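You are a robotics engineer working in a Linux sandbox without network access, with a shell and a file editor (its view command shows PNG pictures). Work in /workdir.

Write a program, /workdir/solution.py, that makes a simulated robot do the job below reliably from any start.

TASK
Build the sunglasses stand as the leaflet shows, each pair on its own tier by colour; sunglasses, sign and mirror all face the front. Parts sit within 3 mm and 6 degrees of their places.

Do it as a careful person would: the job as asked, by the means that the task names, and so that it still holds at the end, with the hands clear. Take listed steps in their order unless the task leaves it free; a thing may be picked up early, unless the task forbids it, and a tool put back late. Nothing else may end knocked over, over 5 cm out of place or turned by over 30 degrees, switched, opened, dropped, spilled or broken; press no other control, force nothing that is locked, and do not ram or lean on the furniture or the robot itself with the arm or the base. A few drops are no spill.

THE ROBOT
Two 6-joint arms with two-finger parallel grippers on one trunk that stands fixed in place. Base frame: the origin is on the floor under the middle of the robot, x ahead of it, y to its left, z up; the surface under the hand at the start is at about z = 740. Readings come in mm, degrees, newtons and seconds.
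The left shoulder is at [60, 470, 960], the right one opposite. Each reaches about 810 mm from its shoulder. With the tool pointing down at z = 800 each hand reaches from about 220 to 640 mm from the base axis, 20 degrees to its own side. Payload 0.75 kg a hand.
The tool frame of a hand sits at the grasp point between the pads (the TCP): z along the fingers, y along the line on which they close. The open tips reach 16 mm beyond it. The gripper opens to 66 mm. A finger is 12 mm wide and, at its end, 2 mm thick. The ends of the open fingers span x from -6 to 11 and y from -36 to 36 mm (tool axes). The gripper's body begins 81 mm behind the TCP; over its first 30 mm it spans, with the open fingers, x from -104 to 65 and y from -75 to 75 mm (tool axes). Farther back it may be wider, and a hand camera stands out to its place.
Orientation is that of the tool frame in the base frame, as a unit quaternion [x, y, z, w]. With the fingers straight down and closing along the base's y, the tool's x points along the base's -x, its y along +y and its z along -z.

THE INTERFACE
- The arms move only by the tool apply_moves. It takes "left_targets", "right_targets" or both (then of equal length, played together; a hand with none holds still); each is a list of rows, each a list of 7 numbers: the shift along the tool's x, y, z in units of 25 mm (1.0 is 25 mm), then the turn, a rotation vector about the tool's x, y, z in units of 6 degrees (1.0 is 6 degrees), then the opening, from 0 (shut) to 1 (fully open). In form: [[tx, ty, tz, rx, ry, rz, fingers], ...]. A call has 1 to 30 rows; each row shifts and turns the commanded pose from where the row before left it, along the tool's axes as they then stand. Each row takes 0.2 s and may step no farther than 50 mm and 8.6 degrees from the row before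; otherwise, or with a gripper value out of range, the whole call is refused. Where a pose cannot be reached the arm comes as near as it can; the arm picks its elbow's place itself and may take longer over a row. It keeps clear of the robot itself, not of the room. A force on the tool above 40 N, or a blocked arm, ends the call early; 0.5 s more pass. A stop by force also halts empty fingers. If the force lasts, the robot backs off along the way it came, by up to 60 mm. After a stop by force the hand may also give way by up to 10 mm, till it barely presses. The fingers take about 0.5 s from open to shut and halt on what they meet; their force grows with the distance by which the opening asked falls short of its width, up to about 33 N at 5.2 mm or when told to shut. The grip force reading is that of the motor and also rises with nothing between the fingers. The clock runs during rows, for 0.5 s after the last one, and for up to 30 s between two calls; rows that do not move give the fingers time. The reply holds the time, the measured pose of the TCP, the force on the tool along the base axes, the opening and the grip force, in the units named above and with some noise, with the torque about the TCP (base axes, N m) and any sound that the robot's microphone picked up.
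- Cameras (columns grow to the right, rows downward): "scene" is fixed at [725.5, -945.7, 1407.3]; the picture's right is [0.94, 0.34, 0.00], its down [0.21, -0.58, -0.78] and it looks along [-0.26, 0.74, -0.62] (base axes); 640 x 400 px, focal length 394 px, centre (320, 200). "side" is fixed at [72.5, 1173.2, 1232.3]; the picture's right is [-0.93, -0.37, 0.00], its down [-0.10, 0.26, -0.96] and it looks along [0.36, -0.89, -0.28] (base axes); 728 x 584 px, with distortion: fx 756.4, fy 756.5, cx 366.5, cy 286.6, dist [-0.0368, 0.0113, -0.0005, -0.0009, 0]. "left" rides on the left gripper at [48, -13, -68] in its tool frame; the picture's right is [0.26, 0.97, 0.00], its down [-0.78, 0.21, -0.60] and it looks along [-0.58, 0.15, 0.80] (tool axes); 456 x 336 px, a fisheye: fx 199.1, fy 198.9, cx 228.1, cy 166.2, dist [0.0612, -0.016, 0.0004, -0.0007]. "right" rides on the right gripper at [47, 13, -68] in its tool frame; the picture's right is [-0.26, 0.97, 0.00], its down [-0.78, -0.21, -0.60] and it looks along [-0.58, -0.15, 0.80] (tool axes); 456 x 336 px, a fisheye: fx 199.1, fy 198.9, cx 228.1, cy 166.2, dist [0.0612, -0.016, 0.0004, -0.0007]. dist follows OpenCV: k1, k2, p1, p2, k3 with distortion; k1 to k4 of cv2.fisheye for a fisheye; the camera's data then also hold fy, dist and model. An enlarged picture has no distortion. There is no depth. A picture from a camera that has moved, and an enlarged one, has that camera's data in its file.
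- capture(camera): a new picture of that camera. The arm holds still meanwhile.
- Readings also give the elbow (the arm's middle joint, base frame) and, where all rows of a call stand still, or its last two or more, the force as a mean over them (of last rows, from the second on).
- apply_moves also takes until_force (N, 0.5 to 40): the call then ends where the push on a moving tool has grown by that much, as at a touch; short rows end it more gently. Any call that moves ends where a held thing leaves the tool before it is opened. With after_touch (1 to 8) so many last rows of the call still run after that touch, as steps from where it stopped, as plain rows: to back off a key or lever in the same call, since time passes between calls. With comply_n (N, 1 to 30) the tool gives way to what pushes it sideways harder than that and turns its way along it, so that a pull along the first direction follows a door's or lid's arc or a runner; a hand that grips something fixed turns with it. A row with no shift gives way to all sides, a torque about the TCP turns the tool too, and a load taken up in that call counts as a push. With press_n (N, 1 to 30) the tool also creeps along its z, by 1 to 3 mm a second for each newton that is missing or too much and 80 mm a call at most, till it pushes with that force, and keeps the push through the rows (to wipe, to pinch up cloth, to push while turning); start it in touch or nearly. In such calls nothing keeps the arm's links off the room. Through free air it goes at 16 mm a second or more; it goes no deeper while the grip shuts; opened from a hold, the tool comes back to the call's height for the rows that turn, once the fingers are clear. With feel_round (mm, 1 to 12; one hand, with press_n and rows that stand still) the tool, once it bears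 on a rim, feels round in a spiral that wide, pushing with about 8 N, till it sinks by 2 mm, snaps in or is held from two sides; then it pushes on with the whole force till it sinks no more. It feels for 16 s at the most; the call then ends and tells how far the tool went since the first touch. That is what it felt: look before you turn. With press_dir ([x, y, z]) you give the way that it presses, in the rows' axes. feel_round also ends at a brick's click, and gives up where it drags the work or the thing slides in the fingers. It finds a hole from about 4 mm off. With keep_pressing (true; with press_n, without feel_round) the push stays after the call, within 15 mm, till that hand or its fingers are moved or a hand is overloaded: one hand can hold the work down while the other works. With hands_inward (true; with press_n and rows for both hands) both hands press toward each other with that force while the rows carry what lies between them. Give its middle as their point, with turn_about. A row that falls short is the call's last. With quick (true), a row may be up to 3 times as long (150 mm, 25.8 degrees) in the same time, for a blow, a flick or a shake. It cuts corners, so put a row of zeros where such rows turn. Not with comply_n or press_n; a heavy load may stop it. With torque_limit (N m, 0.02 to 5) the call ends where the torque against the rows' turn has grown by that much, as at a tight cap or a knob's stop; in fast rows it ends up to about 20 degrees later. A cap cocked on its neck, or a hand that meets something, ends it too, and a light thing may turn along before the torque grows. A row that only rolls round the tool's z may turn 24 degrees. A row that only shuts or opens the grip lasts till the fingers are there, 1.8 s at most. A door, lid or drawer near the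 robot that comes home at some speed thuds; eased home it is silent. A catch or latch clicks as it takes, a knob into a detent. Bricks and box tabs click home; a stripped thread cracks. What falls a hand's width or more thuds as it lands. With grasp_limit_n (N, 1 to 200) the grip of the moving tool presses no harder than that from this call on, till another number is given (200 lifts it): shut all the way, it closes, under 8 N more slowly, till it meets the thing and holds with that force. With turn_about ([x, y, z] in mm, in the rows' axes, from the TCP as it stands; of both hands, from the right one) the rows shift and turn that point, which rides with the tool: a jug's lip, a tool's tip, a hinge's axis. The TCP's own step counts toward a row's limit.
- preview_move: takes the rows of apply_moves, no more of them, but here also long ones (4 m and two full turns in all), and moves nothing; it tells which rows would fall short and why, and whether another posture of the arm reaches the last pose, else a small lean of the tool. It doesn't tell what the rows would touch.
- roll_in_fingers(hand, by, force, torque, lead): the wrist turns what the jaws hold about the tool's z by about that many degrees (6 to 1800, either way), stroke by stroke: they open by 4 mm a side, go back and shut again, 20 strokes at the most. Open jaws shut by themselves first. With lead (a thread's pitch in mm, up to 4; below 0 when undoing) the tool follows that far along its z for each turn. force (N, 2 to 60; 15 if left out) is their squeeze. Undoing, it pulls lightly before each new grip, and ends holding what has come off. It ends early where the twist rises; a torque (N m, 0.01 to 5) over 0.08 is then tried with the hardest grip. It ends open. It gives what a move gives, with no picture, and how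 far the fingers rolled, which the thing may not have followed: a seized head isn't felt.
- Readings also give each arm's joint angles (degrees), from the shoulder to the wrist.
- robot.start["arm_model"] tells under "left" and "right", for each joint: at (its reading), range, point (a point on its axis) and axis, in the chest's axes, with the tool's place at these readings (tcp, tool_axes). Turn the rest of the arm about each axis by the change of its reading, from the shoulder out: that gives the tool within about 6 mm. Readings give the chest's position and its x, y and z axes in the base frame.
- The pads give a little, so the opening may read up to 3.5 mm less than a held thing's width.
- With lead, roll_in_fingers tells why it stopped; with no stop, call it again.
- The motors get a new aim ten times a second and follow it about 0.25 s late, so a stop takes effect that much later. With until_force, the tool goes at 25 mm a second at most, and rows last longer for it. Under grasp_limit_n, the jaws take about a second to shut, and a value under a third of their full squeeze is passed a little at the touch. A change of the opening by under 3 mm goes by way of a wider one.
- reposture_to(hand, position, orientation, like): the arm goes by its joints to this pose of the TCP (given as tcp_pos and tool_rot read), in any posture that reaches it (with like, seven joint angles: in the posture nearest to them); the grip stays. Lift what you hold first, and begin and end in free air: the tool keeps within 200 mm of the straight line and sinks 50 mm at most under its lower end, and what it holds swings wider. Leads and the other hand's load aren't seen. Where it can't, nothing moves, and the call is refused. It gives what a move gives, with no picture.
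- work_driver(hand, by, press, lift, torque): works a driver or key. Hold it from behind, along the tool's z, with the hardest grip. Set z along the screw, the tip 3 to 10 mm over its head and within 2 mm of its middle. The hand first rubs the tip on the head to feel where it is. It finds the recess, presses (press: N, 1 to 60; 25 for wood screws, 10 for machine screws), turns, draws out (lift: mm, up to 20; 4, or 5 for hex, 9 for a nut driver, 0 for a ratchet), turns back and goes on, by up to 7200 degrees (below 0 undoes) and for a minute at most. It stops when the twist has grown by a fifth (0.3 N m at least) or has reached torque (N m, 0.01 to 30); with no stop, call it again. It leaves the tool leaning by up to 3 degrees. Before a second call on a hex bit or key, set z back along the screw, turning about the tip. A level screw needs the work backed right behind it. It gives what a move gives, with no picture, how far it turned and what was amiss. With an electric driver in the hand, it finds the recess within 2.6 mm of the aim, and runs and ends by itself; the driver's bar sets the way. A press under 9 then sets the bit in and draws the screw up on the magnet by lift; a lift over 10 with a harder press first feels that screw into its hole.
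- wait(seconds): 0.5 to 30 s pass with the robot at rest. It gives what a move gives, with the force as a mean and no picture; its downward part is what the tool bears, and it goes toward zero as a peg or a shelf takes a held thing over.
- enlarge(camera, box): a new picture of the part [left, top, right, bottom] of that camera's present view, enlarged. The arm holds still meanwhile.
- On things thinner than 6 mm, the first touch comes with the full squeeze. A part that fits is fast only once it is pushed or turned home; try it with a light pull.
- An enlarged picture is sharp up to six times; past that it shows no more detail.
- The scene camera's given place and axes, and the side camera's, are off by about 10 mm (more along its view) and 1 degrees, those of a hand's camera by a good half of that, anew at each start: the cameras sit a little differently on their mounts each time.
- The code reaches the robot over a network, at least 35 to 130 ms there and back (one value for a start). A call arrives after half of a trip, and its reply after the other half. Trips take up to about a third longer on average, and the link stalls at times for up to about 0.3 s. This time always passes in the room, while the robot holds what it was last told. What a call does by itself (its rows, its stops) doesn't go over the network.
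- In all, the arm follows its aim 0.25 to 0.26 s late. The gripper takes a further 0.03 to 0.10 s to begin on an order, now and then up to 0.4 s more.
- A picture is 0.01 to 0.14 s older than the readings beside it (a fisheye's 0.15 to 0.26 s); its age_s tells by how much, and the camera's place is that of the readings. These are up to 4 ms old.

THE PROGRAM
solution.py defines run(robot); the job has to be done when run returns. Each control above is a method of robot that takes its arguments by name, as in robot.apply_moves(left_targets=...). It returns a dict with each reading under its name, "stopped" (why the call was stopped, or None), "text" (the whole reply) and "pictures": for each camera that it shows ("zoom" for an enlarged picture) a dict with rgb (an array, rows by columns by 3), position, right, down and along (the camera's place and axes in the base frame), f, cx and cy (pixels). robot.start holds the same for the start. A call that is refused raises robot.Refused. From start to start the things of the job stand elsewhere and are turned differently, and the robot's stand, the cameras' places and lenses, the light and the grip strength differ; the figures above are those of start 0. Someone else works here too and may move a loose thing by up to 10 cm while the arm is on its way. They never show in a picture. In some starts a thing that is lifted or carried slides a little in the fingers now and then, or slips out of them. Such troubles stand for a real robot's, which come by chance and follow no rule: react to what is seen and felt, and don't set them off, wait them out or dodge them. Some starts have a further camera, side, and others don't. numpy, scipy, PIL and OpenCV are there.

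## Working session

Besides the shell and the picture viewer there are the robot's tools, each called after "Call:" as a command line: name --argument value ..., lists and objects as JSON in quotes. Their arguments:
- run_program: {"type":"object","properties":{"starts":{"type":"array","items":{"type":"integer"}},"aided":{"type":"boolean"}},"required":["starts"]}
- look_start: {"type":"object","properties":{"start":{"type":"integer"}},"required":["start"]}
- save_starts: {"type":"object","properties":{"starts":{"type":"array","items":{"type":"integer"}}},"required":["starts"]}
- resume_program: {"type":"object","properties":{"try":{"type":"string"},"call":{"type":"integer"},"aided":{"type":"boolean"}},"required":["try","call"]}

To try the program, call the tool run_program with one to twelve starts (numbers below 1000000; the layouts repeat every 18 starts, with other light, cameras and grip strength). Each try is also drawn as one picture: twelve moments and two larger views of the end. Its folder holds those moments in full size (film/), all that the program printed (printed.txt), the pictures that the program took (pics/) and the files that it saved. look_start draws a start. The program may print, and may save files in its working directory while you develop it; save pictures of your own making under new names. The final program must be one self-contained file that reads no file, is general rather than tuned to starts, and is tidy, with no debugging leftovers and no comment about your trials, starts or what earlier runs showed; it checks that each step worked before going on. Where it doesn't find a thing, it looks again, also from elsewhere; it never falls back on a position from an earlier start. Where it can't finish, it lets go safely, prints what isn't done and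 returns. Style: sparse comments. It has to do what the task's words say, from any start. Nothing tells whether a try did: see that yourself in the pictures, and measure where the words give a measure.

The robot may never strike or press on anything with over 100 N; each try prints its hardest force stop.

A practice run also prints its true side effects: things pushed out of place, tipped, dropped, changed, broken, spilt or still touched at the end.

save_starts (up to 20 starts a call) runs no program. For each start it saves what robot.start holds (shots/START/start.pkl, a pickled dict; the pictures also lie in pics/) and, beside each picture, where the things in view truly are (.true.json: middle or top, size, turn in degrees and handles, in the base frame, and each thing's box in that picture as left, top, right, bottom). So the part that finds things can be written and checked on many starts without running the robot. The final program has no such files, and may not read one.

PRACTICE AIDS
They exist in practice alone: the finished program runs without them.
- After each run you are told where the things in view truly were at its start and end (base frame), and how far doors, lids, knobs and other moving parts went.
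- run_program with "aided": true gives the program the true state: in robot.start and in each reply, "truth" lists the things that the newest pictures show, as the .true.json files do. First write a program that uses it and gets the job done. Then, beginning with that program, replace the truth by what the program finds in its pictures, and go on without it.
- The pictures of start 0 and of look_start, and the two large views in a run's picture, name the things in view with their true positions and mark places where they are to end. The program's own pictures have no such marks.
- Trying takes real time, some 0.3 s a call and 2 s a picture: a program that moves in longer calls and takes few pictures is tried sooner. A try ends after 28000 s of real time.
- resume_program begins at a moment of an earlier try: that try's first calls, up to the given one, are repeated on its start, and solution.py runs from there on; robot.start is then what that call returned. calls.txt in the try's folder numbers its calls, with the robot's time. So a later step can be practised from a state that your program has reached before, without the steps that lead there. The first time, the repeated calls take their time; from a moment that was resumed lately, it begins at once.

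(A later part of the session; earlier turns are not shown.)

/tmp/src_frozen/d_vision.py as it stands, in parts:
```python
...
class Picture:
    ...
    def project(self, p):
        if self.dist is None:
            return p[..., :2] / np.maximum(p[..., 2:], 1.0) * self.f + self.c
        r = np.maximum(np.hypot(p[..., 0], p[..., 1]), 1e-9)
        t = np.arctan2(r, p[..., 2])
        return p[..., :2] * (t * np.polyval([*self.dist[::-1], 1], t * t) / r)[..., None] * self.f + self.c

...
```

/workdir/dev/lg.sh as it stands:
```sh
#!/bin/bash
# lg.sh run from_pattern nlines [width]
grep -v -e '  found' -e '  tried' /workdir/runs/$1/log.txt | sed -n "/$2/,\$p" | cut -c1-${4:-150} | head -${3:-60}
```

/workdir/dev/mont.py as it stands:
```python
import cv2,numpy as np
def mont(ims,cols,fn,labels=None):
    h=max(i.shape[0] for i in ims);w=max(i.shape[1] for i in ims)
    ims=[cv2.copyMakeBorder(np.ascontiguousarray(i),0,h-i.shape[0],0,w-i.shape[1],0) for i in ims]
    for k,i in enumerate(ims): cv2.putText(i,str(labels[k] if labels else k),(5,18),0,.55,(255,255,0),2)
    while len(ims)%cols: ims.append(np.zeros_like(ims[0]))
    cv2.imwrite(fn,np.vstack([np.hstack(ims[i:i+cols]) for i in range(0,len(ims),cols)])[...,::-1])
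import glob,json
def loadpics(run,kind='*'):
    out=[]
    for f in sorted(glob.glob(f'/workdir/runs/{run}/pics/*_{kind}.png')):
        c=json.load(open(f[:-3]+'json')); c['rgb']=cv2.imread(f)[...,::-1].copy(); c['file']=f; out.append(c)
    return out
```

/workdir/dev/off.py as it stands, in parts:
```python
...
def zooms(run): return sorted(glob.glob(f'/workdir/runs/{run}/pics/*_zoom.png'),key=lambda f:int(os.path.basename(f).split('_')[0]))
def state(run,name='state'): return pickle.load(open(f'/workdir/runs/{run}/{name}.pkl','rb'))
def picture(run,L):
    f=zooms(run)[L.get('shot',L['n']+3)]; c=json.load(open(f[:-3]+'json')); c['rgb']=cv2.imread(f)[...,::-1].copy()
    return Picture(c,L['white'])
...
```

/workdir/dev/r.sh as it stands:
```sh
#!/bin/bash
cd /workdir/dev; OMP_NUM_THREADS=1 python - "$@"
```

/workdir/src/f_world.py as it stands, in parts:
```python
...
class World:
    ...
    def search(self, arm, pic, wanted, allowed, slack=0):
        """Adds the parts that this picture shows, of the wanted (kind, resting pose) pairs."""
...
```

```bash
cd /workdir; python dev/mo.py 038_start229 3 0.55 134 135 136 138 140 142 143 146 147; cat dev/mo.py; grep -E "SITE|pink" runs/038_start229/log.txt | head -12 | cut -c1-200
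```

```text
import sys,glob,cv2; sys.path.insert(0,'/workdir/dev')
from mont import mont
# mo.py run cols scale n1 n2 ...
run,cols,sc=sys.argv[1],int(sys.argv[2]),float(sys.argv[3]); ims=[];lab=[]
for a in sys.argv[4:]:
    r=run
    if ':' in a: s,a=a.split(':'); r=run.split('_')[0]+'_start'+s
    for n in (range(int(a.split('-')[0]),int(a.split('-')[1])+1) if '-' in a else [int(a)]):
        im=cv2.imread('/workdir/runs/%s/o/%03d.jpg'%(r,n))
        if im is not None: ims.append(cv2.resize(im[...,::-1],None,fx=sc,fy=sc,interpolation=cv2.INTER_AREA if sc<1 else cv2.INTER_CUBIC)); lab.append(n)
mont(ims,cols,'/workdir/v/m.jpg',lab)
  15   tried gbar[372. 186.][0.27 0.23 0.67] post[336. 191.][0.62 0.55 0.91] post[337. 191.][0.59 0.54 0.92] mirror[489. 365.][0.48 0.37 0.90] yellow[359. 382.][0.55 0.51 0.47] teal[268. 199.][0.69 0.
  18   found plinth[498. -30.] 0.61 post[341.  -1.] 0.57 pink[465. 149.] 0.60
  18   tried plinth[497. -31.][0.61 0.57 0.97] plinth[500.  20.][0.35 0.24 0.85] plinth[497. -31.][0.61 0.57 0.97] gbar[337. -46.][0.37 0.37 0.91] post[341.  -1.][0.57 0.50 0.90] post[340. -15.][0.41 
  21 L3 l pink[0.63 0.58 0.64 n500 s0.8] plinth[0.72 0.68 0.96 n500 s1.0]
  28 L4 l mirror[0.49 0.47 0.95 n113 s1.1] holder[0.41 0.31 0.77 n160 s0.3] sign[0.89 0.50 0.88 n69 s0.3] pink[0.58 0.48 0.71 n317 s1.1]
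  31 L5 l pink[0.64 0.60 0.49 n274 s1.1] post[0.48 0.45 0.97 n237 s0.7]
  43 L7 r post[0.65 0.50 0.97 n118 s0.7] plinth[0.61 0.54 0.97 n500 s0.6] gbar[0.64 0.61 0.91 n311 s0.4] !gbar[0.00 0.00 0.00 n0 s0.0] pink[0.58 0.52 0.57 n175 s1.6]
 128 L23 l post[0.52 0.50 0.99 n312 s0.4] sign[0.53 0.38 0.48 n233 s0.8] yellow[0.58 0.55 0.65 n500 s0.7] holder[0.39 0.32 0.95 n159 s0.9] mirror[0.51 0.39 0.87 n113 s0.3] pink[0.59 0.50 0.64 n500 s0.
 169 SITE [348. -38.] -2.5481323075982196 502.6940184156088
 186 L26 r post[0.60 0.54 0.98 n221 s0.2] post[0.80 0.62 0.99 n45 s0.3] teal[0.67 0.57 0.68 n49 s1.0] !pink[0.00 0.00 0.00 n0 s0.0]
 229 SITE [342.7 -34.7] -3.4678897885649342 414.64883381417553
 254 L36 r sign[0.60 0.54 0.97 n182 s0.3] pink[0.62 0.59 0.71 n500 s1.0] !leaflet[0.54 0.48 0.69 n12 s0.9]
```

View /workdir/v/m.jpg

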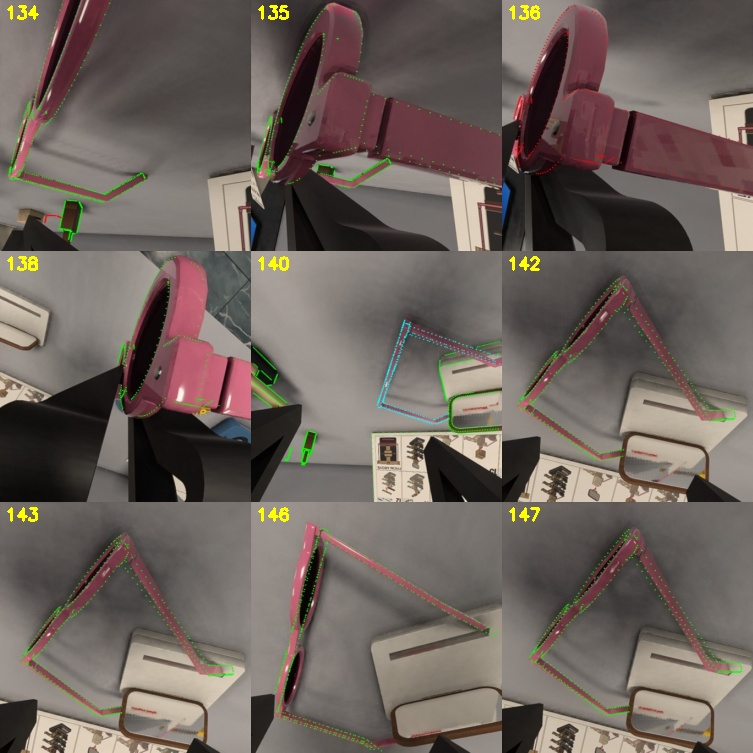

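```bash
cd /workdir; dev/lg.sh 038_start234 "GRASP pink" 48 200
```

```text
 873 GRASP pink sunglasses left 15 [492.7 113.7 739.8] tilt 0.0 skew 0 at [ 0.  0. 31.]
 880 L131 l pink[0.51 0.44 0.90 n500 s0.7]
 883 L132 l pink[0.53 0.47 0.88 n443 s0.9]
 884   at grip [-0.9  0.2 -1. ]
 885   width 4.8 6
 888 L133 l pink[0.56 0.50 0.81 n277 s1.5] !post[0.00 0.00 0.00 n0 s0.0]
 888   held [-0.7  0.  -1.7 -1.3  0.1  0.1]
 889 PARK pink sunglasses [396.8 207.5] 13 -6.0 345.0
 897 L134 l pink[0.49 0.32 0.85 n266 s0.7]
 899   carry   [ 1.8 -1.1 -0.1 -0.  -0.2  0.2] [ 1.  -0.7  1.6]
 900   carry T [ 0.8 -0.6 -0.3  0.  -0.1 -0.2] [ 2.2 -0.4  3. ]
 905 L135 l !pink[0.20 0.02 0.50 n500 s3.3]
 905   forget pink sunglasses [397.7 207.8 740. ]
 908 TROUBLE the pink sunglasses has come along on a finger 
 909 CHECKPOINT 546 pink sunglasses
 912 PARK pink sunglasses [383.  199.7] 10 42.0 344.0
 918 L136 l pink[0.46 0.39 0.81 n262 s1.5] !holder[0.00 0.00 0.00 n0 s0.0]
 921   carry   [-0.5 -0.3  0.9 -0.1  0.1  0.1] [-0.2  0.3  2.3]
 922   carry T [ 0.3  0.   1.4 -0.1 -0.1 -0.1] [ 0.9 -0.8  1.3]
 926 L137 l !pink[0.21 0.03 0.48 n496 s3.4]
 926   forget pink sunglasses [383.3 199.8 740. ]
 930 TROUBLE the pink sunglasses has come along on a finger 
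 931 CHECKPOINT 555 pink sunglasses
 931 PARK pink sunglasses [382.8 179.1] 10 42.0 323.0
 934 L138 l pink[0.46 0.36 0.90 n248 s1.2] !holder[0.52 0.47 0.93 n23 s0.5]
 936   carry   [-1.2 -0.1  0.9  0.1  0.1 -0.2] [0.  0.4 1.8]
 937   carry T [-0.9 -0.  -0.1  0.1  0.2 -0.2] [-2.2  0.9  2.9]
 942 L139 l !pink[0.19 0.03 0.48 n500 s2.9]
 942   forget pink sunglasses [381.8 178.9 740. ]
 944 TROUBLE the pink sunglasses has come along on a finger 
 947 PARK pink sunglasses [370.5 175.7] 4 47.0 316.0
 950 L140 l pink[0.46 0.38 0.83 n276 s0.4] !holder[0.00 0.00 0.00 n0 s0.0]
 952   carry   [-0.9  0.4  0.9  0.3  0.  -0.1] [-0.2  0.6  2.6]
 953   carry T [ 0.7 -0.8  1.3 -0.1 -0.2 -0.2] [-0.4 -0.4  1.8]
 957 L141 l !pink[0.20 0.02 0.51 n500 s3.1]
 957   forget pink sunglasses [371.2 174.9 740. ]
 960 TROUBLE the pink sunglasses has come along on a finger 
 961 CHECKPOINT 573 pink sunglasses
 961 PARK pink sunglasses [371.5 192.9] 10 21.0 341.0
 964 L142 l pink[0.48 0.48 0.83 n262 s0.7] !holder[0.00 0.00 0.00 n0 s0.0]
 966   carry   [-0.6  0.1  0.2  0.2  0.2  0. ] [-0.3  0.6  1.8]
 966   carry T [ 0.4 -0.5  0.5  0.1  0.1  0.2] [-0.3  0.2  2.8]
 970 L143 l pink[0.53 0.49 0.75 n500 s1.4]
 970 GRASP pink sunglasses left 41 [370.9 197.2 740. ] tilt -27.0 skew 0 at [ 0.  0. 31.]
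 974 L144 l pink[0.56 0.49 0.73 n491 s0.8] !tbar[0.00 0.00 0.00 n0 s0.0]
 976 L145 l pink[0.54 0.41 0.72 n350 s1.2] !beam[0.00 0.00 0.00 n0 s0.0] !tbar[0.00 0.00 0.00 n0 s0.0]
 977   at grip [-0.5  1.1 -0. ]
 978   width 5.1 6
```

```bash
cd /workdir; dev/lg.sh 038_start226 "GRASP plinth" 32 220; dev/lg.sh 038_start226 "GRASP mirror" 60 170
```

```text
 213 GRASP plinth right 22 [439.4 -85.5 740. ] tilt 27.0 skew 0 at [ 0.  8. 30.]
 220 L25 r plinth[0.66 0.60 0.95 n433 s1.1]
 222 L26 r plinth[0.63 0.54 0.94 n334 s1.0]
 223   at grip [-1.  -0.4 -0.1]
 223   width 23.7 24
 229   carry T [-11.4 -19.4   1.4  -0.3   0.1  -2. ] [ -3.  -15.4   3.3]
 231 STOP None ["right hand out of reach, approached as far as the arm can: row 8 (row 8: the arm would meet the robot's body; short by 3.0 mm and 0.0 degrees)"]
 232 TROUBLE the right arm was stopped 
 232 STOP None ["right hand out of reach, approached as far as the arm can: row 1 (row 1: the arm would meet the robot's body; short by 20.0 mm and 2.0 degrees)"]
 232 TROUBLE the right arm was stopped 
 255 SITE [348. 100.] 85.6814686154908 469.67385440179
 255 GRASP plinth left 6 [365.1  64.6 740. ] tilt 0.0 skew 0 at [ 0.  8. 30.]
 265 L27 l !plinth[0.06 0.03 0.29 n455 s1.1]
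 265   forget plinth [365.1  64.6 740. ]
 265   forget plinth [365.1  64.6 740. ]
 265 TROUBLE the plinth is not where it was 
 268 L28 l post[0.61 0.56 0.94 n299 s0.6] post[0.64 0.59 0.98 n151 s0.8] gbar[0.59 0.50 0.85 n115 s0.5] sign[0.42 0.27 0.45 n116 s0.4] !gbar[0.00 0.00 0.00 n0 s0.0] holder[0.31 0.29 0.91 n117 s0.9] mirror[0.53 0.28 0.68 
 281 SITE [348.  88.] 90.84926652334475 476.0654061117691
 283 GRASP plinth left 20 [359.3 -31.  740.7] tilt 9.0 skew 0 at [ 0.  8. 30.]
 289 L29 l plinth[0.61 0.54 0.97 n500 s0.6] !post[0.00 0.00 0.00 n0 s0.0]
 292 L30 l plinth[0.63 0.55 0.95 n459 s0.9] !post[0.00 0.00 0.00 n0 s0.0]
 293   at grip [ 0.7 -1.2 -0.4]
 294   width 23.8 24
 297   carry T [-6.5  5.5  0.7 -0.3  0.4 -1. ] [  3.5 -10.5  -3.5]
 299   carry T [-8.  10.3  0.4  0.   0.4 -1.6] [ 2.9 -9.8 -3.7]
 300   carry T [-10.   15.    0.3   0.2   0.4  -1.7] [-8.1  3.5  4.2]
 301   carry T [-11.7  17.9   0.4   0.3   0.2  -1.9] [-9.1  3.8  4.6]
 304 L31 l plinth[0.61 0.57 0.89 n500 s0.9]
 313 SITE [344.1  85.5] 88.93544143717257 423.7536901421759
 313 CHECKPOINT 111 sign
 313 GRASP sign left 62 [613.9 178.5 757.9] tilt 18.0 skew 0 at [ 0.  0. 19.]
 321 L32 l sign[0.91 0.52 0.97 n96 s0.3] holder[0.47 0.47 0.68 n53 s0.3]
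 999 GRASP mirror left 65 [660.5 193.1 758. ] tilt 45.0 skew 0 at [ 0.  0. 50.]
1004 L148 l mirror[0.76 0.50 0.95 n72 s0.3] holder[0.46 0.45 0.99 n64 s0.5]
1006 L149 l mirror[0.76 0.52 0.95 n95 s0.4] holder[0.48 0.45 0.96 n69 s0.4]
1007   at grip [-0.2  0.7  1.1]
1008   width 4.8 6.2
1010 L150 l mirror[0.69 0.51 0.93 n57 s0.4] holder[0.55 0.45 0.93 n49 s0.9]
1010   held [-0.4  0.   0.3 -0.1 -0.2 -0. ]
1011 PASS mirror left 150 gap 27.0 [258.5 -80.9 980.5] at [38.  0. 22.]
1016 L151 l mirror[0.77 0.52 0.87 n57 s0.5]
1022 L152 r mirror[0.65 0.50 0.75 n63 s0.4] !tbar[0.00 0.00 0.00 n0 s0.0] tbar[0.56 0.48 0.97 n107 s0.9]
1024 L153 r mirror[0.60 0.45 0.75 n86 s0.9] !tbar[0.00 0.00 0.00 n0 s0.0] !beam[0.00 0.00 0.00 n0 s0.0] tbar[0.59 0.54 0.97 n145 s0.8]
1026   at grip [-0.9  1.2 -0.5]
1027   width 5.0 6.2
1034 L154 r !mirror[0.66 0.51 0.75 n23 s0.3] !tbar[0.00 0.00 0.00 n0 s0.0] !beam[0.00 0.00 0.00 n0 s0.0] tbar[0.53 0.52 0.82 n169 s1.9]
1036 INHAND mirror [0. 0.] [] 5.0
1036 L155 r !mirror[0.65 0.51 0.75 n18 s0.2]
1036 TROUBLE the mirror does not show in the hand 
1041 INHAND mirror [0. 0.] [] 5.0
1041 L156 r !mirror[0.70 0.51 0.75 n22 s0.3]
1044   forget mirror [ 361.7 -500.   821. ]
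1047 L157 r 
1051 L158 r mirror[0.73 0.60 0.99 n188 s0.5]
1053 L159 r mirror[0.73 0.62 0.93 n210 s0.3]
1055 L160 r mirror[0.73 0.61 0.95 n210 s0.1]
1055 IDENTIFY mirror [ 4.3 20.8  4.5 21.4  3.9 19.4  4.2 19.6] 4 [0.76, 0.73, 0.78, 0.73, 0.77, 0.73, 0.79, 0.73] [ -0.   -1.    0.  742.5]
1055 CHECKPOINT 612 mirror
1055 GRASP mirror right 615 [ 443.7 -440.2  743.1] tilt -0.0 skew 0 at [28.  -2.5 31. ]
1058 L161 r mirror[0.74 0.65 0.99 n202 s0.6]
1060 L162 r mirror[0.75 0.67 0.95 n198 s0.8]
1060   at grip [ 0.4 -0.2  0. ]
1061   width 60.6 62.0
1063 L163 r mirror[0.76 0.68 0.95 n187 s0.7]
1063   held [-0.7 -0.1 -0.3  0.5  0.1 -0.2]
1064 PASS mirror right 159 gap 25.0 [ 306.8  -67.  1117.3] at [-38.   0.  22.]
1067 L164 r mirror[0.72 0.58 0.93 n187 s0.2] cap[0.76 0.59 0.98 n57 s0.4] !post[0.70 0.49 0.88 n15 s0.2] !pink[0.00 0.00 0.00 n0 s0.0] !beam[0.00 0.00 0.00 n0 s0.0] !gbar
1073 L165 l mirror[0.65 0.50 0.75 n66 s0.6]
1076 L166 l mirror[0.65 0.50 0.75 n70 s0.6]
1077   at grip [-0.6  1.5 -0.1]
1078   width 4.9 6.2
1083 L167 l mirror[0.64 0.50 0.75 n31 s0.4]
1083 PASS mirror left 30 gap 27.0 [ 494.2  -58.6 1099.7] at [ 0.  0. 50.]
1089 L168 l mirror[0.68 0.50 0.75 n29 s0.5]
1092 L169 r mirror[0.48 0.46 0.95 n119 s0.3] sign[0.67 0.56 0.93 n55 s0.2] !leaflet[0.78 0.52 0.87 n25 s0.9] holder[0.39 0.37 0.82 n171 s0.5]
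1094 L170 r mirror[0.46 0.44 0.95 n99 s0.5] leaflet[0.77 0.52 0.94 n26 s1.0] holder[0.40 0.37 0.91 n164 s0.5]
1096   at grip [0.6 0.  0.1]
1097   width 4.9 6.2
1103 L171 r mirror[0.44 0.41 0.93 n56 s0.4] gbar[0.50 0.45 0.82 n192 s1.1] teal[0.54 0.40 0.49 n120 s1.4] gbar[0.62 0.51 0.69 n79 s1.7] yellow[0.51 0.43 0.54 n73 s1.0] !l
1108 L172 r mirror[0.44 0.42 0.93 n47 s0.3] cap[0.77 0.58 0.93 n36 s0.2] !post[0.00 0.00 0.00 n0 s0.0] pink[0.54 0.47 0.64 n160 s0.4] !tbar[0.00 0.00 0.00 n0 s0.0] !beam[
1110   carry   [ 0.1  1.5 -3.3  0.2  0.3 -0. ] [-5.1 -7.5 -5.1]
1110   carry   [ 0.7  0.5  0.2  0.1 -0.   0.2] [5.9 8.8 3.2]
1111 L173 r mirror[0.49 0.47 0.90 n55 s0.2] !cap[0.00 0.00 0.00 n0 s0.0] !post[0.00 0.00 0.00 n0 s0.0] !pink[0.00 0.00 0.00 n0 s0.0] !beam[0.00 0.00 0.00 n0 s0.0] !tbar[0
1112 CHECKPOINT 653 enter
1114   carry   [ 0.3 -0.1  0.7 -0.4 -0.1  0.1] [0.5 0.6 1.8]
1115   carry   [ 0.8 -0.4  0.8 -0.3 -0.1  0.3] [-0.1  0.7  2.1]
1116   carry T [-1.3 -1.2  0.5 -0.1  0.3 -0. ] [7.  7.8 1.2]
1119   carry T [ 0.5  0.3  0.4  0.2 -0.1 -0.1] [6.  7.5 0.9]
1128   carry T [ 0.5 -0.9 -1.9  0.2 -0.1 -0.1] [4.  6.2 0.2]
1131   carry T [ 0.3 -0.5  0.3  0.4  0.   0.2] [5.5 7.4 0.7]
1137   carry T [-0.2 -0.8 -2.1  0.4 -0.1 -0. ] [-4.4 -6.  -3.8]
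1142   carry T [ 0.1 -0.6 -1.   0.3 -0.3 -0.3] [-2.4 -3.1  0.5]
```

```bash
cd /workdir; python dev/mo.py 038_start234 3 0.55 134 135 137 141 142 143 226:154 226:156 226:27
```

```text
(no output)
```

View /workdir/v/m.jpg

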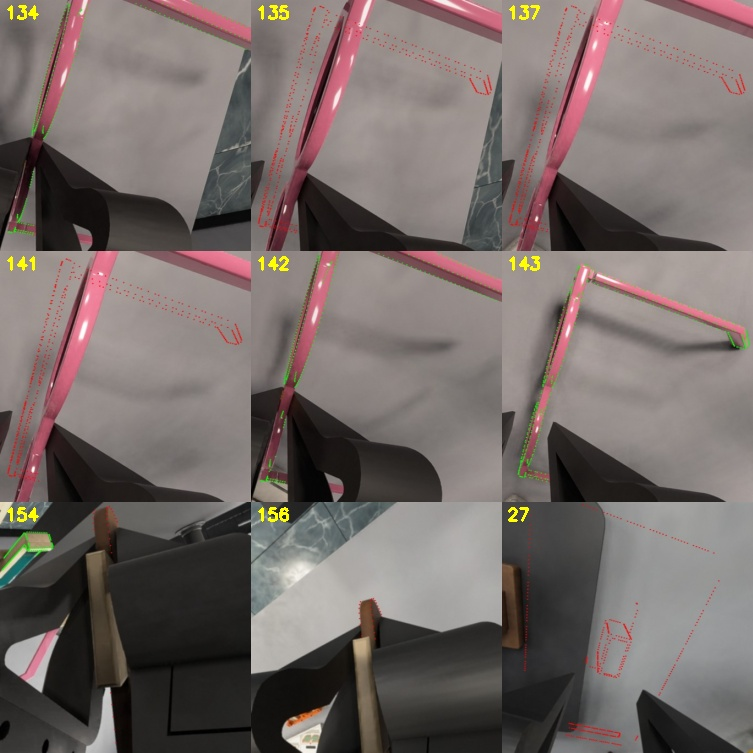

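```bash
cd /workdir; sed -n 538,556p runs/038_start234/calls.txt | cut -c1-220; dev/r.sh <<'EOF'
from fake import *
run='038_start234'; S=state(run); ims=[]
for n in (132,133,134,135,142,143):
    L=[l for l in S['looks'] if l['n']==n][0]; f=zooms(run)[L['shot']]; im=cv2.imread(f)
    pic=picture(run,L); uv=pic.project(app(inv(L['eye']),np.array([[3.3,0,12.]])))[0]; s=pic.f[0]/90*22
    M=np.array([[330/(2*s),0,165-uv[0]*330/(2*s)],[0,330/(2*s),165-uv[1]*330/(2*s)]])
    ims.append(cv2.warpAffine(im,M,(330,330),flags=cv2.INTER_CUBIC)); print(n,L['width'])
cv2.imwrite('/workdir/v/m.jpg',np.vstack([np.hstack(ims[:3]),np.hstack(ims[3:])]))
EOF
grep -c "come along" runs/03*/log.txt | grep -v ":0"
```

```text
538 830.3 s apply_moves
539 830.4 s enlarge
540 832.8 s apply_moves
541 833.9 s apply_moves
542 835.1 s apply_moves
543 837.2 s apply_moves
544 837.3 s enlarge
545 839.5 s apply_moves
546 840.6 s apply_moves
547 843.6 s apply_moves
548 843.7 s enlarge
549 846.0 s apply_moves
550 847.0 s apply_moves
551 848.2 s apply_moves
552 850.3 s apply_moves
553 850.4 s enlarge
554 852.6 s apply_moves
555 853.6 s apply_moves
556 855.5 s apply_moves
132 20.0
133 4.8
134 4.8
135 19.8
142 4.9
143 19.7
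runs/038_start234/log.txt:4
```

View /workdir/v/m.jpg

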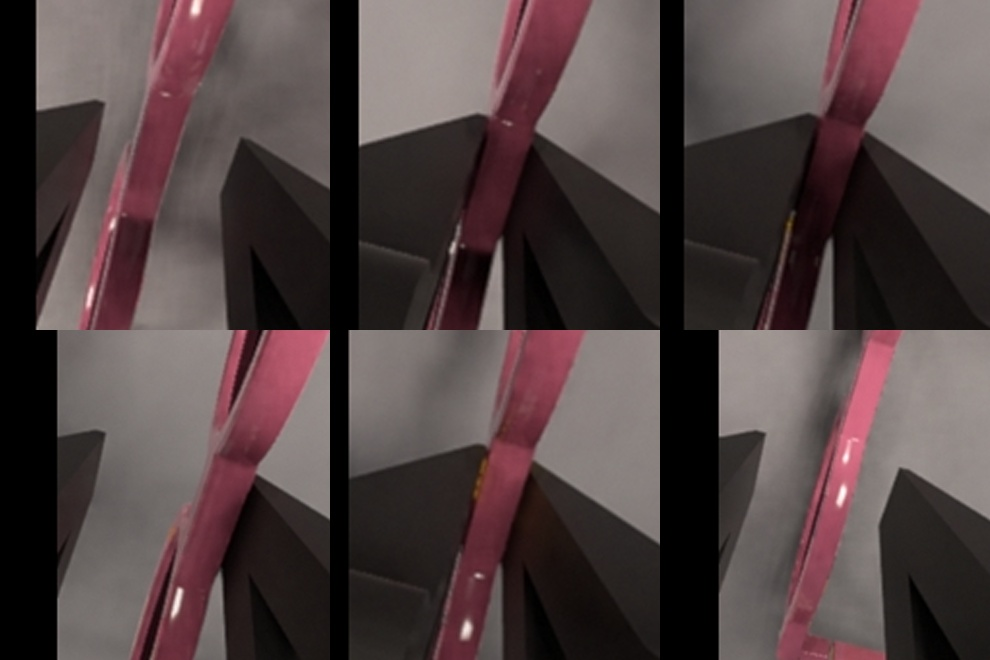

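```bash
cd /workdir; cat > /tmp/g1.py <<'EOF'
import glob,re,collections
tab=collections.Counter(); 
for f in sorted(glob.glob('/workdir/runs/03[0-8]*/log.txt')):
    cur=None
    for l in open(f):
        m=re.search(r'GRASP (\w+) sunglasses (\w+) .* tilt (\S+) skew .* at (.*)',l)
        if 'GRASP' in l: cur=m and dict(k=m[1],tilt=float(m[3]),held='',w=0,n=0)
        if not cur: continue
        if '  held' in l: cur['held']=l.split('held')[1].strip()
        if '  width' in l: cur['w']=l.split()[2]
        if ' L' in l[:6]: cur['L']=l.split()[1]
        if 'RESULT' in l:
            cur['n']+=1
            if cur['n']==1:
                tab[cur['k'],abs(cur['tilt'])]+=1
            v=[float(x) for x in re.findall(r'\[(.*)\]',l)[0].split()]
            if 'False' in l or max(map(abs,v[:3]))>2.5: print(f[14:26],cur['k'],cur['tilt'],cur['w'],cur['held'],cur['L'],l.strip()[20:])
print(sorted(tab.items()))
EOF
python /tmp/g1.py
```

```text
030_start152 teal -0.0 5.4 [ 1.  -0.  -1.   1.   0.  -0.2] L125 nglasses True 0.51 0.61 [ 2.6  1.4  0.6 -1.4 -0.5  0. ]
030_start152 teal -0.0 5.4 [ 1.  -0.  -1.   1.   0.  -0.2] L126 nglasses True 0.57 0.61 [ 2.7  1.1  0.9 -2.4 -0.7 -0. ]
030_start153 pink 36.0 5.0 [-0.1  0.1 -0.5 -2.1 -0.1 -1.2] L138 nglasses True 0.55 0.50 [ 1.  -2.6 -0.2 -1.2 -0.6  0.1]
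030_start153 pink 36.0 5.0 [-0.1  0.1 -0.5 -2.1 -0.1 -1.2] L139 nglasses True 0.53 0.50 [ 1.2 -2.7 -0.5 -1.2 -0.5  0.1]
030_start157 yellow 9.0 5.1 [-0.   0.1 -1.1 -0.7  0.1 -0.1] L58 sunglasses True 0.53 0.60 [-3.7 -0.5  0.8 -0.4 -0.3 -0.4]
030_start157 yellow 9.0 5.1 [-0.   0.1 -1.1 -0.7  0.1 -0.1] L59 sunglasses True 0.55 0.60 [-3.6 -0.4  0.7 -0.3 -0.9 -0.4]
031_start167 teal 18.0 4.9 [ 1.1  0.   0.1 -0.8 -0.6 -0.1] L95 nglasses True 0.55 0.60 [-3.3 -0.6  0.2 -0.1  0.6 -0.6]
031_start167 teal 18.0 4.9 [ 1.1  0.   0.1 -0.8 -0.6 -0.1] L96 nglasses True 0.55 0.60 [-3.1 -0.6  0.2 -0.5  0.1 -0.5]
031_start179 teal 18.0 5.3 [-1.   0.  -0.9 -0.7  0.2  0.1] L90 nglasses True 0.62 0.52 [ 1.8 -2.9  0.8 -4.2 -3.7 -0.2]
033_start181 pink -27.0 5.0 [ 1.1  0.1  1.6 -0.  -1.2  0.1] L136 nglasses True 0.58 0.55 [ 3.2  1.   0.1 -0.8 -0.8  1. ]
033_start181 pink -27.0 5.0 [ 1.1  0.1  1.6 -0.  -1.2  0.1] L137 nglasses True 0.62 0.55 [ 3.2  1.2 -0.9 -0.7 -1.   1. ]
033_start191 teal 36.0 4.8 [-1.2 -0.  -1.4  0.2 -0.1  0.1] L134 nglasses True 0.56 0.59 [ 3.   1.7  1.  -0.6  0.5  0. ]
033_start191 teal 36.0 4.8 [-1.2 -0.  -1.4  0.2 -0.1  0.1] L135 nglasses True 0.56 0.59 [ 2.9  1.8  0.8 -0.5  0.8  0.1]
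034_start196 yellow 0.0 5.0 [ 1.3  0.1 -0.8 -1.   0.9  0.1] L59 sunglasses False 0.79 0.79 [ 0.3 -0.2  0.6  0.3  0.4  0.1]
034_start196 yellow 0.0 5.0 [ 1.3  0.1 -0.8 -1.   0.9  0.1] L60 sunglasses False 0.79 0.79 [ 0.3 -0.2  0.6  0.3  0.4  0.1]
034_start196 yellow 0.0 5.3 [ 1.3  0.1 -0.8 -1.   0.9  0.1] L65 sunglasses False 0.79 0.79 [-0.2  1.   0.6 -0.2  0.3 -0.1]
034_start196 yellow 0.0 5.3 [ 1.3  0.1 -0.8 -1.   0.9  0.1] L66 sunglasses False 0.79 0.79 [-0.2  1.   0.6 -0.2  0.3 -0.1]
034_start196 yellow 0.0 5.1 [ 1.3  0.1 -0.8 -1.   0.9  0.1] L69 sunglasses False 0.77 0.77 [-0.4  0.8  0.6 -0.3  0.6  0. ]
034_start196 yellow 0.0 5.1 [ 1.3  0.1 -0.8 -1.   0.9  0.1] L70 sunglasses False 0.77 0.77 [-0.4  0.8  0.6 -0.3  0.6  0. ]
034_start203 yellow 9.0 5.4 [ 1.5  0.2 -1.1 -0.2  0.6 -0.2] L65 sunglasses True 0.57 0.56 [-0.8 -4.   0.8 -4.8 -1.8  0.3]
035_start210 yellow 0.0 5.2 [ 0.1  0.3  0.9  0.  -0.6  0.2] L73 sunglasses True 0.54 0.65 [ 2.8  0.9 -0.2  0.1  0.2  1. ]
035_start210 yellow 0.0 5.2 [ 0.1  0.3  0.9  0.  -0.6  0.2] L74 sunglasses True 0.50 0.65 [ 3.3  0.7 -0.1 -0.5  0.4  1. ]
035_start211 teal 27.0 4.9 [-0.7  0.3  0.2 -1.2  0.7 -0.6] L105 nglasses True 0.54 0.51 [ 1.   5.6  4.  -1.8  0.7  1. ]
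035_start211 teal 27.0 4.9 [-0.7  0.3  0.2 -1.2  0.7 -0.6] L106 nglasses True 0.55 0.51 [ 1.9  5.8  3.  -2.1 -0.3  1. ]
035_start213 pink 0.0 5.0 [-0.4  0.2  1.2 -0.6 -0.5  0.8] L145 nglasses False 0.59 0.59 [ 0.2  0.   0.6  0.2 -0.2  0.1]
035_start213 pink 0.0 5.0 [-0.4  0.2  1.2 -0.6 -0.5  0.8] L146 nglasses False 0.59 0.59 [ 0.2  0.   0.6  0.2 -0.2  0.1]
037_start214 teal 18.0 4.7 [ 3.   0.  -1.6 -3.2  0.8 -1. ] L270 unglasses True 0.58 0.51 [ 2.6  8.   3.4 -1.7  0.8  0.7]
037_start214 teal 18.0 4.7 [ 3.   0.  -1.6 -3.2  0.8 -1. ] L271 unglasses True 0.60 0.51 [ 2.7  8.3  3.6 -2.3  1.3  0.9]
037_start214 teal 18.0 4.8 [ 3.   0.  -1.6 -3.2  0.8 -1. ] L285 unglasses True 0.59 0.52 [-1.3 -2.6  0.7 -3.1  0.5 -0.8]
037_start214 teal 18.0 4.9 [ 3.   0.  -1.6 -3.2  0.8 -1. ] L298 unglasses True 0.52 0.49 [-2.   5.6  2.9 -2.6  0.6 -1.3]
037_start214 teal 18.0 4.9 [ 3.   0.  -1.6 -3.2  0.8 -1. ] L299 unglasses True 0.59 0.49 [-0.   6.4  3.8 -2.1  1.1 -1.4]
037_start214 teal 18.0 4.9 [ 3.   0.  -1.6 -3.2  0.8 -1. ] L305 unglasses True 0.67 0.48 [-1.   2.6  0.5  0.4  0.4 -0. ]
037_start214 teal 18.0 4.9 [ 3.   0.  -1.6 -3.2  0.8 -1. ] L306 unglasses True 0.67 0.48 [-1.1  2.8  0.4  0.4  0.4 -0. ]
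037_start214 teal 18.0 5.2 [ 3.   0.  -1.6 -3.2  0.8 -1. ] L317 unglasses True 0.58 0.53 [-0.9  2.8  1.9  2.6  0.5 -0. ]
037_start214 teal 18.0 5.2 [ 3.   0.  -1.6 -3.2  0.8 -1. ] L318 unglasses True 0.66 0.53 [-3.7  3.3  0.4  2.5  0.9  0. ]
037_start217 teal -18.0 4.9 [ 1.1  0.  -2.1  0.4  0.6  0. ] L98 nglasses True 0.60 0.56 [-3.1  2.3  1.  -0.7  0.5  0.1]
037_start217 teal -18.0 4.9 [ 1.1  0.  -2.1  0.4  0.6  0. ] L99 nglasses True 0.60 0.56 [-3.1  2.5  0.8 -0.6 -0.3 -0.2]
037_start219 pink 0.0 4.9 [ 1.4 -0.3 -2.3 -0.5  1.1 -0.2] L154 nglasses True 0.63 0.54 [-2.6  1.5  0.1 -0.2 -0.3 -0.1]
037_start219 pink 0.0 4.9 [ 1.4 -0.3 -2.3 -0.5  1.1 -0.2] L155 nglasses True 0.66 0.54 [-2.7  1.5  0.1 -0.4 -0.2 -0.1]
037_start222 teal 27.0 5.0 [ 1.5  0.4  1.3 -1.5 -3.2 -0.9] L96 nglasses True 0.62 0.39 [-2.3  3.3  2.2  0.1 -2.4  2.8]
037_start222 teal 27.0 5.0 [ 1.5  0.4  1.3 -1.5 -3.2 -0.9] L97 nglasses True 0.67 0.39 [-2.9  3.5  2.7 -0.1 -2.6  3.2]
038_start231 pink 9.0 4.9 [-2.1  0.3 -0.3 -3.3  2.2 -1. ] L142 nglasses True 0.51 0.46 [-1.8  6.   3.3 -1.4  0.8 -1.5]
038_start231 pink 9.0 4.9 [-2.1  0.3 -0.3 -3.3  2.2 -1. ] L143 nglasses True 0.51 0.46 [-2.   6.2  3.  -1.9  1.3 -1.6]
[(('pink', 0.0), 7), (('pink', 9.0), 6), (('pink', 18.0), 5), (('pink', 27.0), 15), (('pink', 36.0), 15), (('pink', 45.0), 10), (('pink', 54.0), 4), (('teal', 0.0), 17), (('teal', 9.0), 8), (('teal', 18.0), 22), (('teal', 27.0), 13), (('teal', 36.0), 5), (('teal', 54.0), 2), (('yellow', 0.0), 18), (('yellow', 9.0), 20), (('yellow', 18.0), 22), (('yellow', 27.0), 5), (('yellow', 36.0), 1), (('yellow', 54.0), 2)]
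```

```bash
cd /workdir; n=$(grep -n "does not show" runs/038_start228/log.txt | head -1 | cut -d: -f1); sed -n "$((n-14)),$((n+62))p" runs/038_start228/log.txt | grep -v -e '  found' -e '  tried' | cut -c1-170
```

```text
 672   carry T [-0.5 -2.5 -1.2 -0.   0.1 -0.1] [-2.7 -5.   0.2]
 672   home -1.2
 673   tenon 1.01
 673   try 0 True [0. 0.] [-0.5 -0.2]
 679 L109 r tbar[0.74 0.62 0.97 n287 s0.6] beam[0.69 0.50 0.98 n72 s1.4] post[0.40 0.37 0.68 n56 s0.5] !tbar[0.00 0.00 0.00 n0 s0.0] teal[0.72 0.53 0.76 n169 s0.4] !beam[
 680   RESULT temple bar True 0.74 0.76 [-0.2 -1.  -0.5  0.2 -0.8 -0.1]
 682   tenon 1.03
 683 CHECKPOINT 432 grooved bar
 683 GRASP grooved bar right 651 [595.4  68.9 740. ] tilt -45.0 skew -20 at [-50.   0.   9.]
 688 L110 r gbar[0.60 0.49 0.95 n500 s1.2]
 691 L111 r gbar[0.52 0.46 0.97 n425 s1.1]
 692   at grip [0.3 0.3 0.5]
 693   width 23.3 24
 696 L112 r !gbar[0.28 0.21 0.46 n50 s1.0]
 696 TROUBLE the grooved bar does not show in the hand 
 696   REPLY stopped in row 1 (right hand): the held thing left the tool; the commanded pose is now the measured one | right joints allow a turn about the tool's z of: [1
 696 STOP stopped in row 1 (right hand): the held thing left the tool; the commanded pose is now the measured one []
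 696   forget grooved bar [604.1  57.3 784.8]
 705 L113 l post[0.61 0.59 0.96 n306 s0.6] pink[0.61 0.60 0.82 n411 s1.5] leaflet[0.79 0.66 0.71 n28 s0.8]
 710 L114 l gbar[0.66 0.62 0.94 n439 s0.4]
 714 L115 l gbar[0.66 0.64 0.97 n453 s0.1]
 718 L116 l gbar[0.59 0.58 0.97 n447 s0.1]
 718 IDENTIFY grooved bar [18.1 24.8 16.5 22.7] 2 [0.65, 0.66, 0.65, 0.66] [  0.   -0.    1.  739.1]
 718 CHECKPOINT 453 grooved bar
 719 GRASP grooved bar left 352 [602.2  56.2 740. ] tilt -36.0 skew -44 at [-30.   0.   9.]
 721 L117 l gbar[0.48 0.41 0.92 n500 s0.9]
 724 L118 l gbar[0.48 0.41 0.94 n423 s0.9]
 726   at grip [ 2.1 -0.3  3. ]
 728   at grip [2.2 2.1 0.1]
 730   at grip [2.3 1.4 0.4]
 733   at grip [ 3.4  1.6 -0.2]
 737   width 23.2 24
 743 L119 l gbar[0.55 0.51 0.93 n292 s1.9]
 743   held [-8.2 -0.   4.2  0.3  0.1  0.3]
 744 PARK grooved bar [395.  279.4] 38 133.0 340.0
 752 L120 l gbar[0.62 0.53 0.98 n290 s0.5] pink[0.58 0.52 0.75 n53 s0.5] gbar[0.66 0.50 0.92 n59 s1.2] plinth[0.72 0.50 0.75 n44 s1.1] sign[0.45 0.25 0.75 n53 s0.3] !beam
 755   carry   [ 1.5 -1.9 -1.1 -0.1 -0.  -0.2] [-2.7  0.6  1.6]
 755   carry T [ 0.8 -2.3  0.5 -0.1 -0.1 -0.2] [-4.3 -0.4  3. ]
 758 L121 l gbar[0.68 0.43 0.94 n435 s0.8]
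 759 GRASP grooved bar left 42 [392.6 279.3 740. ] tilt -0.0 skew 0 at [0. 0. 9.]
 762 L122 l gbar[0.68 0.65 0.92 n406 s0.5]
 764 L123 l gbar[0.68 0.67 0.95 n405 s0.8]
 765   at grip [0.4 1.1 0.7]
 766   width 23.4 24
 770 L124 l gbar[0.68 0.66 0.95 n369 s0.2]
 770   held [ 0.6 -0.   0.1  0.  -0.2  0.2]
 777 L125 l gbar[0.60 0.58 0.90 n375 s1.4] beam[0.37 0.33 0.92 n176 s1.0] post[0.59 0.53 0.83 n76 s1.2] teal[0.51 0.36 0.47 n226 s2.0] gbar[0.57 0.52 0.91 n160 s1.7] !bea
 778   carry   [ 0.8 -0.7 -0.6 -0.   0.  -0.2] [-5.9  8.  -3.7]
 780   carry   [ 0.4 -1.3  2.2 -0.   0.  -0.1] [ 9.  -9.4  2.8]
 781 L126 l gbar[0.59 0.55 0.87 n376 s0.3] beam[0.60 0.44 0.98 n184 s1.7] post[0.57 0.53 0.84 n119 s0.8] !gbar[0.00 0.00 0.00 n0 s0.0] teal[0.53 0.40 0.92 n74 s0.9] beam[
 782 CHECKPOINT 486 enter
 783   carry   [ 0.9 -1.3  0.6 -0.3  0.   0.3] [ 8.4 -9.6  1.7]
 784   carry   [ 0.2 -0.5  0.7 -0.1  0.2  0.1] [ 1.  -1.6  2.9]
 786   carry T [-0.2 -0.7 -0.  -0.1  0.2  0. ] [ 1.  -1.8  3.2]
 789   carry T [-0.5 -0.7  0.6 -0.   0.3 -0.1] [  8.2 -10.1   2.7]
 789   home 0.6
 790   tenon 0.93
 790   try 0 False [0. 0.] [ 0.2 -0.5]
 794   carry   [-0.4 -1.3  1.4 -0.   0.2  0. ] [0.2 0.4 1.2]
 795 L127 l gbar[0.60 0.56 0.92 n375 s0.4] beam[0.63 0.46 0.95 n177 s0.6] post[0.59 0.57 0.85 n138 s0.5] !gbar[0.00 0.00 0.00 n0 s0.0] teal[0.65 0.50 0.92 n73 s0.8] beam[
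 795 CHECKPOINT 494 enter
 797   carry   [ 0.3 -0.8 -0.2 -0.2 -0.1  0.1] [  8.2 -10.9   2.2]
 798   carry   [ 0.5 -0.2  0.8 -0.1 -0.2 -0. ] [ 9.4 -9.2  1.5]
 800   carry T [-0.  -0.7  3.8 -0.4  0.2 -0.2] [  8.9 -10.1   3.3]
 800   try 1 False [-0.4  0.6] [0.  0.4]
 804   carry   [-0.6  0.1  2.3 -0.2 -0.  -0.2] [-3.4  4.1  0.1]
 805 L128 l gbar[0.57 0.53 0.87 n374 s0.2] beam[0.63 0.46 0.96 n174 s0.7] post[0.62 0.59 0.89 n133 s0.2] !gbar[0.00 0.00 0.00 n0 s0.0] teal[0.55 0.43 0.92 n69 s0.7] beam[
 806 CHECKPOINT 500 enter
 807   carry   [-0.4 -0.7  0.6  0.1 -0.3  0.1] [  8.1 -10.2   2.3]
 808   carry   [-0.5 -0.3  0.4  0.1 -0.1  0.1] [  9.  -10.3   2. ]
 811   carry T [ 0.7 -0.9  1.3 -0.  -0.   0.1] [ 8.3 -9.9  1.8]
 814   carry T [ 0.3 -0.6  0.9 -0.1  0.1  0.2] [ 8.2 -9.6  2.1]
 814   home 0.9
 815   tenon 0.97
 815   try 2 False [-0.9  0.6] [-1.4  0.3]
```

```bash
cd /workdir; sed -n '/GRASP grooved bar left 42/,/CHECKPOINT.*pink/p' runs/038_start228/log.txt | grep -E "home|tenon|try|TROUBLE|GRASP|PARK|RESULT" | awk '/home/{printf "h%s ",$3;next} /tenon/{printf "t%s ",$3;next} /try/{printf "%s | ",substr($4,1,1);next} {print}'; dev/r.sh <<'EOF'
from fake import *
run='038_start228'; S=state(run); ims=[]; Z_=zooms(run); shots={l['shot'] for l in S['looks']}
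a=[l for l in S['looks'] if l['n']==126][0]['shot']
ks=[k for k in range(a,len(Z_)) if k not in shots]; print(ks)
for k in ks[:4]+ks[-4:]:
    ims.append(cv2.resize(cv2.imread(Z_[k]),(300,300)))
cv2.imwrite('/workdir/v/m.jpg',np.vstack([np.hstack(ims[:4]),np.hstack(ims[4:])]))
EOF
```

```text
 759 GRASP grooved bar left 42 [392.6 279.3 740. ] tilt -0.0 skew 0 at [0. 0. 9.]
h0.6 t0.93 F | F | h0.9 t0.97 F | h0.6 t0.93 F | h0.9 t0.92 F | F | h1.3 t0.47 F | F | F | h1.1 t0.89 F | F | F |  937 TROUBLE the grooved bar does not go in 
h-0.6 t0.82 F | F | F | F | h-0.3 t0.96 F | h1.5 t0.31 F | h1.1 t0.82 F | h1.6 t0.37 F | h2.0 t0.44 F | h0.2 t0.84 F | h1.1 t0.86 F | F | 1087 TROUBLE the grooved bar does not go in 
1089 PARK grooved bar [326.5 234.8] 8 17.0 253.0
1103 GRASP grooved bar left 43 [327.3 235.1 740. ] tilt 9.0 skew 0 at [0. 0. 9.]
h0.5 t1.78 T | 1129   RESULT grooved bar True 0.67 0.56 [ 0.2 -0.6  1.  -0.5 -0.2 -0.1]
t1.16 [140, 143, 145, 148, 151, 156, 161, 167, 169, 171, 173, 176, 178, 180, 189, 191]
```

View /workdir/v/m.jpg

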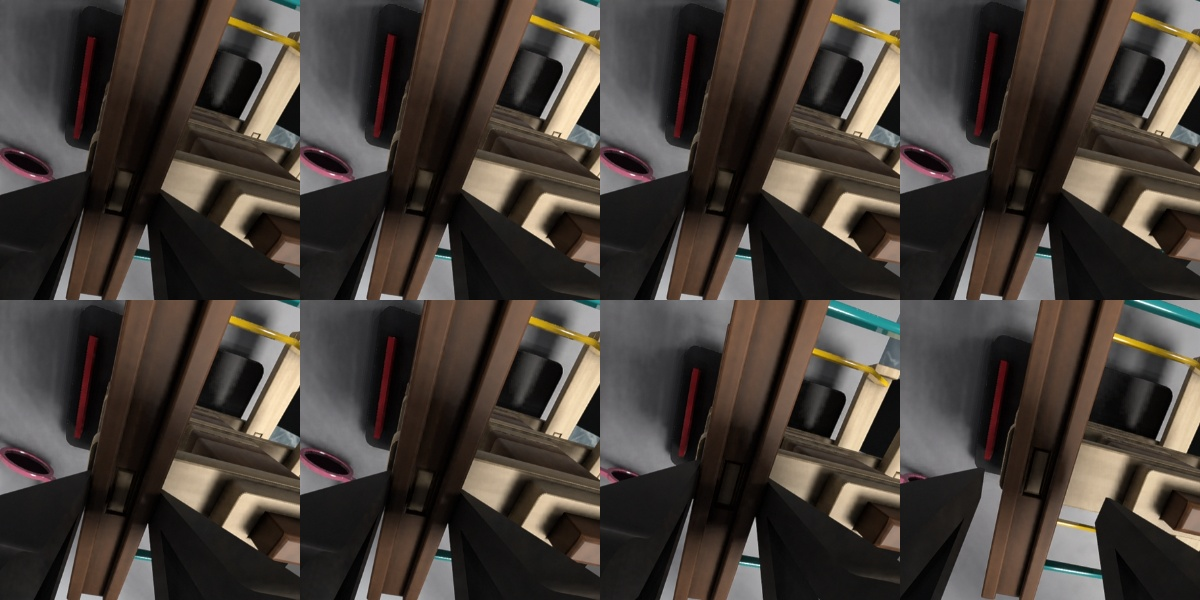

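```bash
cd /workdir; cat > /tmp/g2.py <<'EOF'
import glob,re,collections,numpy as np
D=collections.defaultdict(list)
for f in sorted(glob.glob('/workdir/runs/0[23][0-9]*/log.txt')):
    k=None; after=False;h=None
    for l in open(f):
        if 'GRASP' in l: k=l.split()[2]
        if '  home' in l: after=False; h=float(l.split()[-1])
        if 'RESULT' in l: after=True
        if '  tenon' in l: D[k,after].append((float(l.split()[-1]),h,f[14:26]))
for key,v in D.items():
    r=np.array([x[0] for x in v]); edges=[0,.1,.2,.3,.4,.5,.6,.7,.8,.9,1,1.1,1.2,1.4,1.7,2,9]
    print(key,dict(zip(edges,np.histogram(r,edges)[0].tolist())))
    lo,hi=(.5,1.15) if key[0]=='grooved' else (.27,.55)
    print('   ',[(x[0],x[1],x[2][:3]+x[2][9:]) for x in v if lo<x[0]<hi and '228' not in x[2]])
EOF
python /tmp/g2.py
```

```text
('temple', False) {0: 5, 0.1: 9, 0.2: 3, 0.3: 2, 0.4: 4, 0.5: 6, 0.6: 11, 0.7: 36, 0.8: 62, 0.9: 49, 1: 12, 1.1: 0, 1.2: 0, 1.4: 0, 1.7: 0, 2: 0}
    [(0.39, -0.7, '031166'), (0.44, 0.6, '031166'), (0.47, 0.3, '034200'), (0.32, -0.5, '034201'), (0.44, 0.6, '038232')]
('temple', True) {0: 0, 0.1: 0, 0.2: 0, 0.3: 0, 0.4: 0, 0.5: 0, 0.6: 0, 0.7: 1, 0.8: 24, 0.9: 103, 1: 51, 1.1: 0, 1.2: 0, 1.4: 0, 1.7: 0, 2: 0}
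    []
('grooved', False) {0: 1, 0.1: 4, 0.2: 2, 0.3: 8, 0.4: 6, 0.5: 0, 0.6: 3, 0.7: 0, 0.8: 5, 0.9: 5, 1: 0, 1.1: 4, 1.2: 39, 1.4: 78, 1.7: 38, 2: 19}
    [(1.14, -0.1, '031166'), (0.64, 1.8, '037216'), (1.12, -0.6, '037220'), (0.61, 1.0, '037220'), (0.67, 1.1, '038221')]
('grooved', True) {0: 0, 0.1: 0, 0.2: 0, 0.3: 0, 0.4: 0, 0.5: 0, 0.6: 0, 0.7: 0, 0.8: 0, 0.9: 0, 1: 1, 1.1: 2, 1.2: 3, 1.4: 67, 1.7: 90, 2: 16}
    [(1.05, 0.4, '037216')]
```

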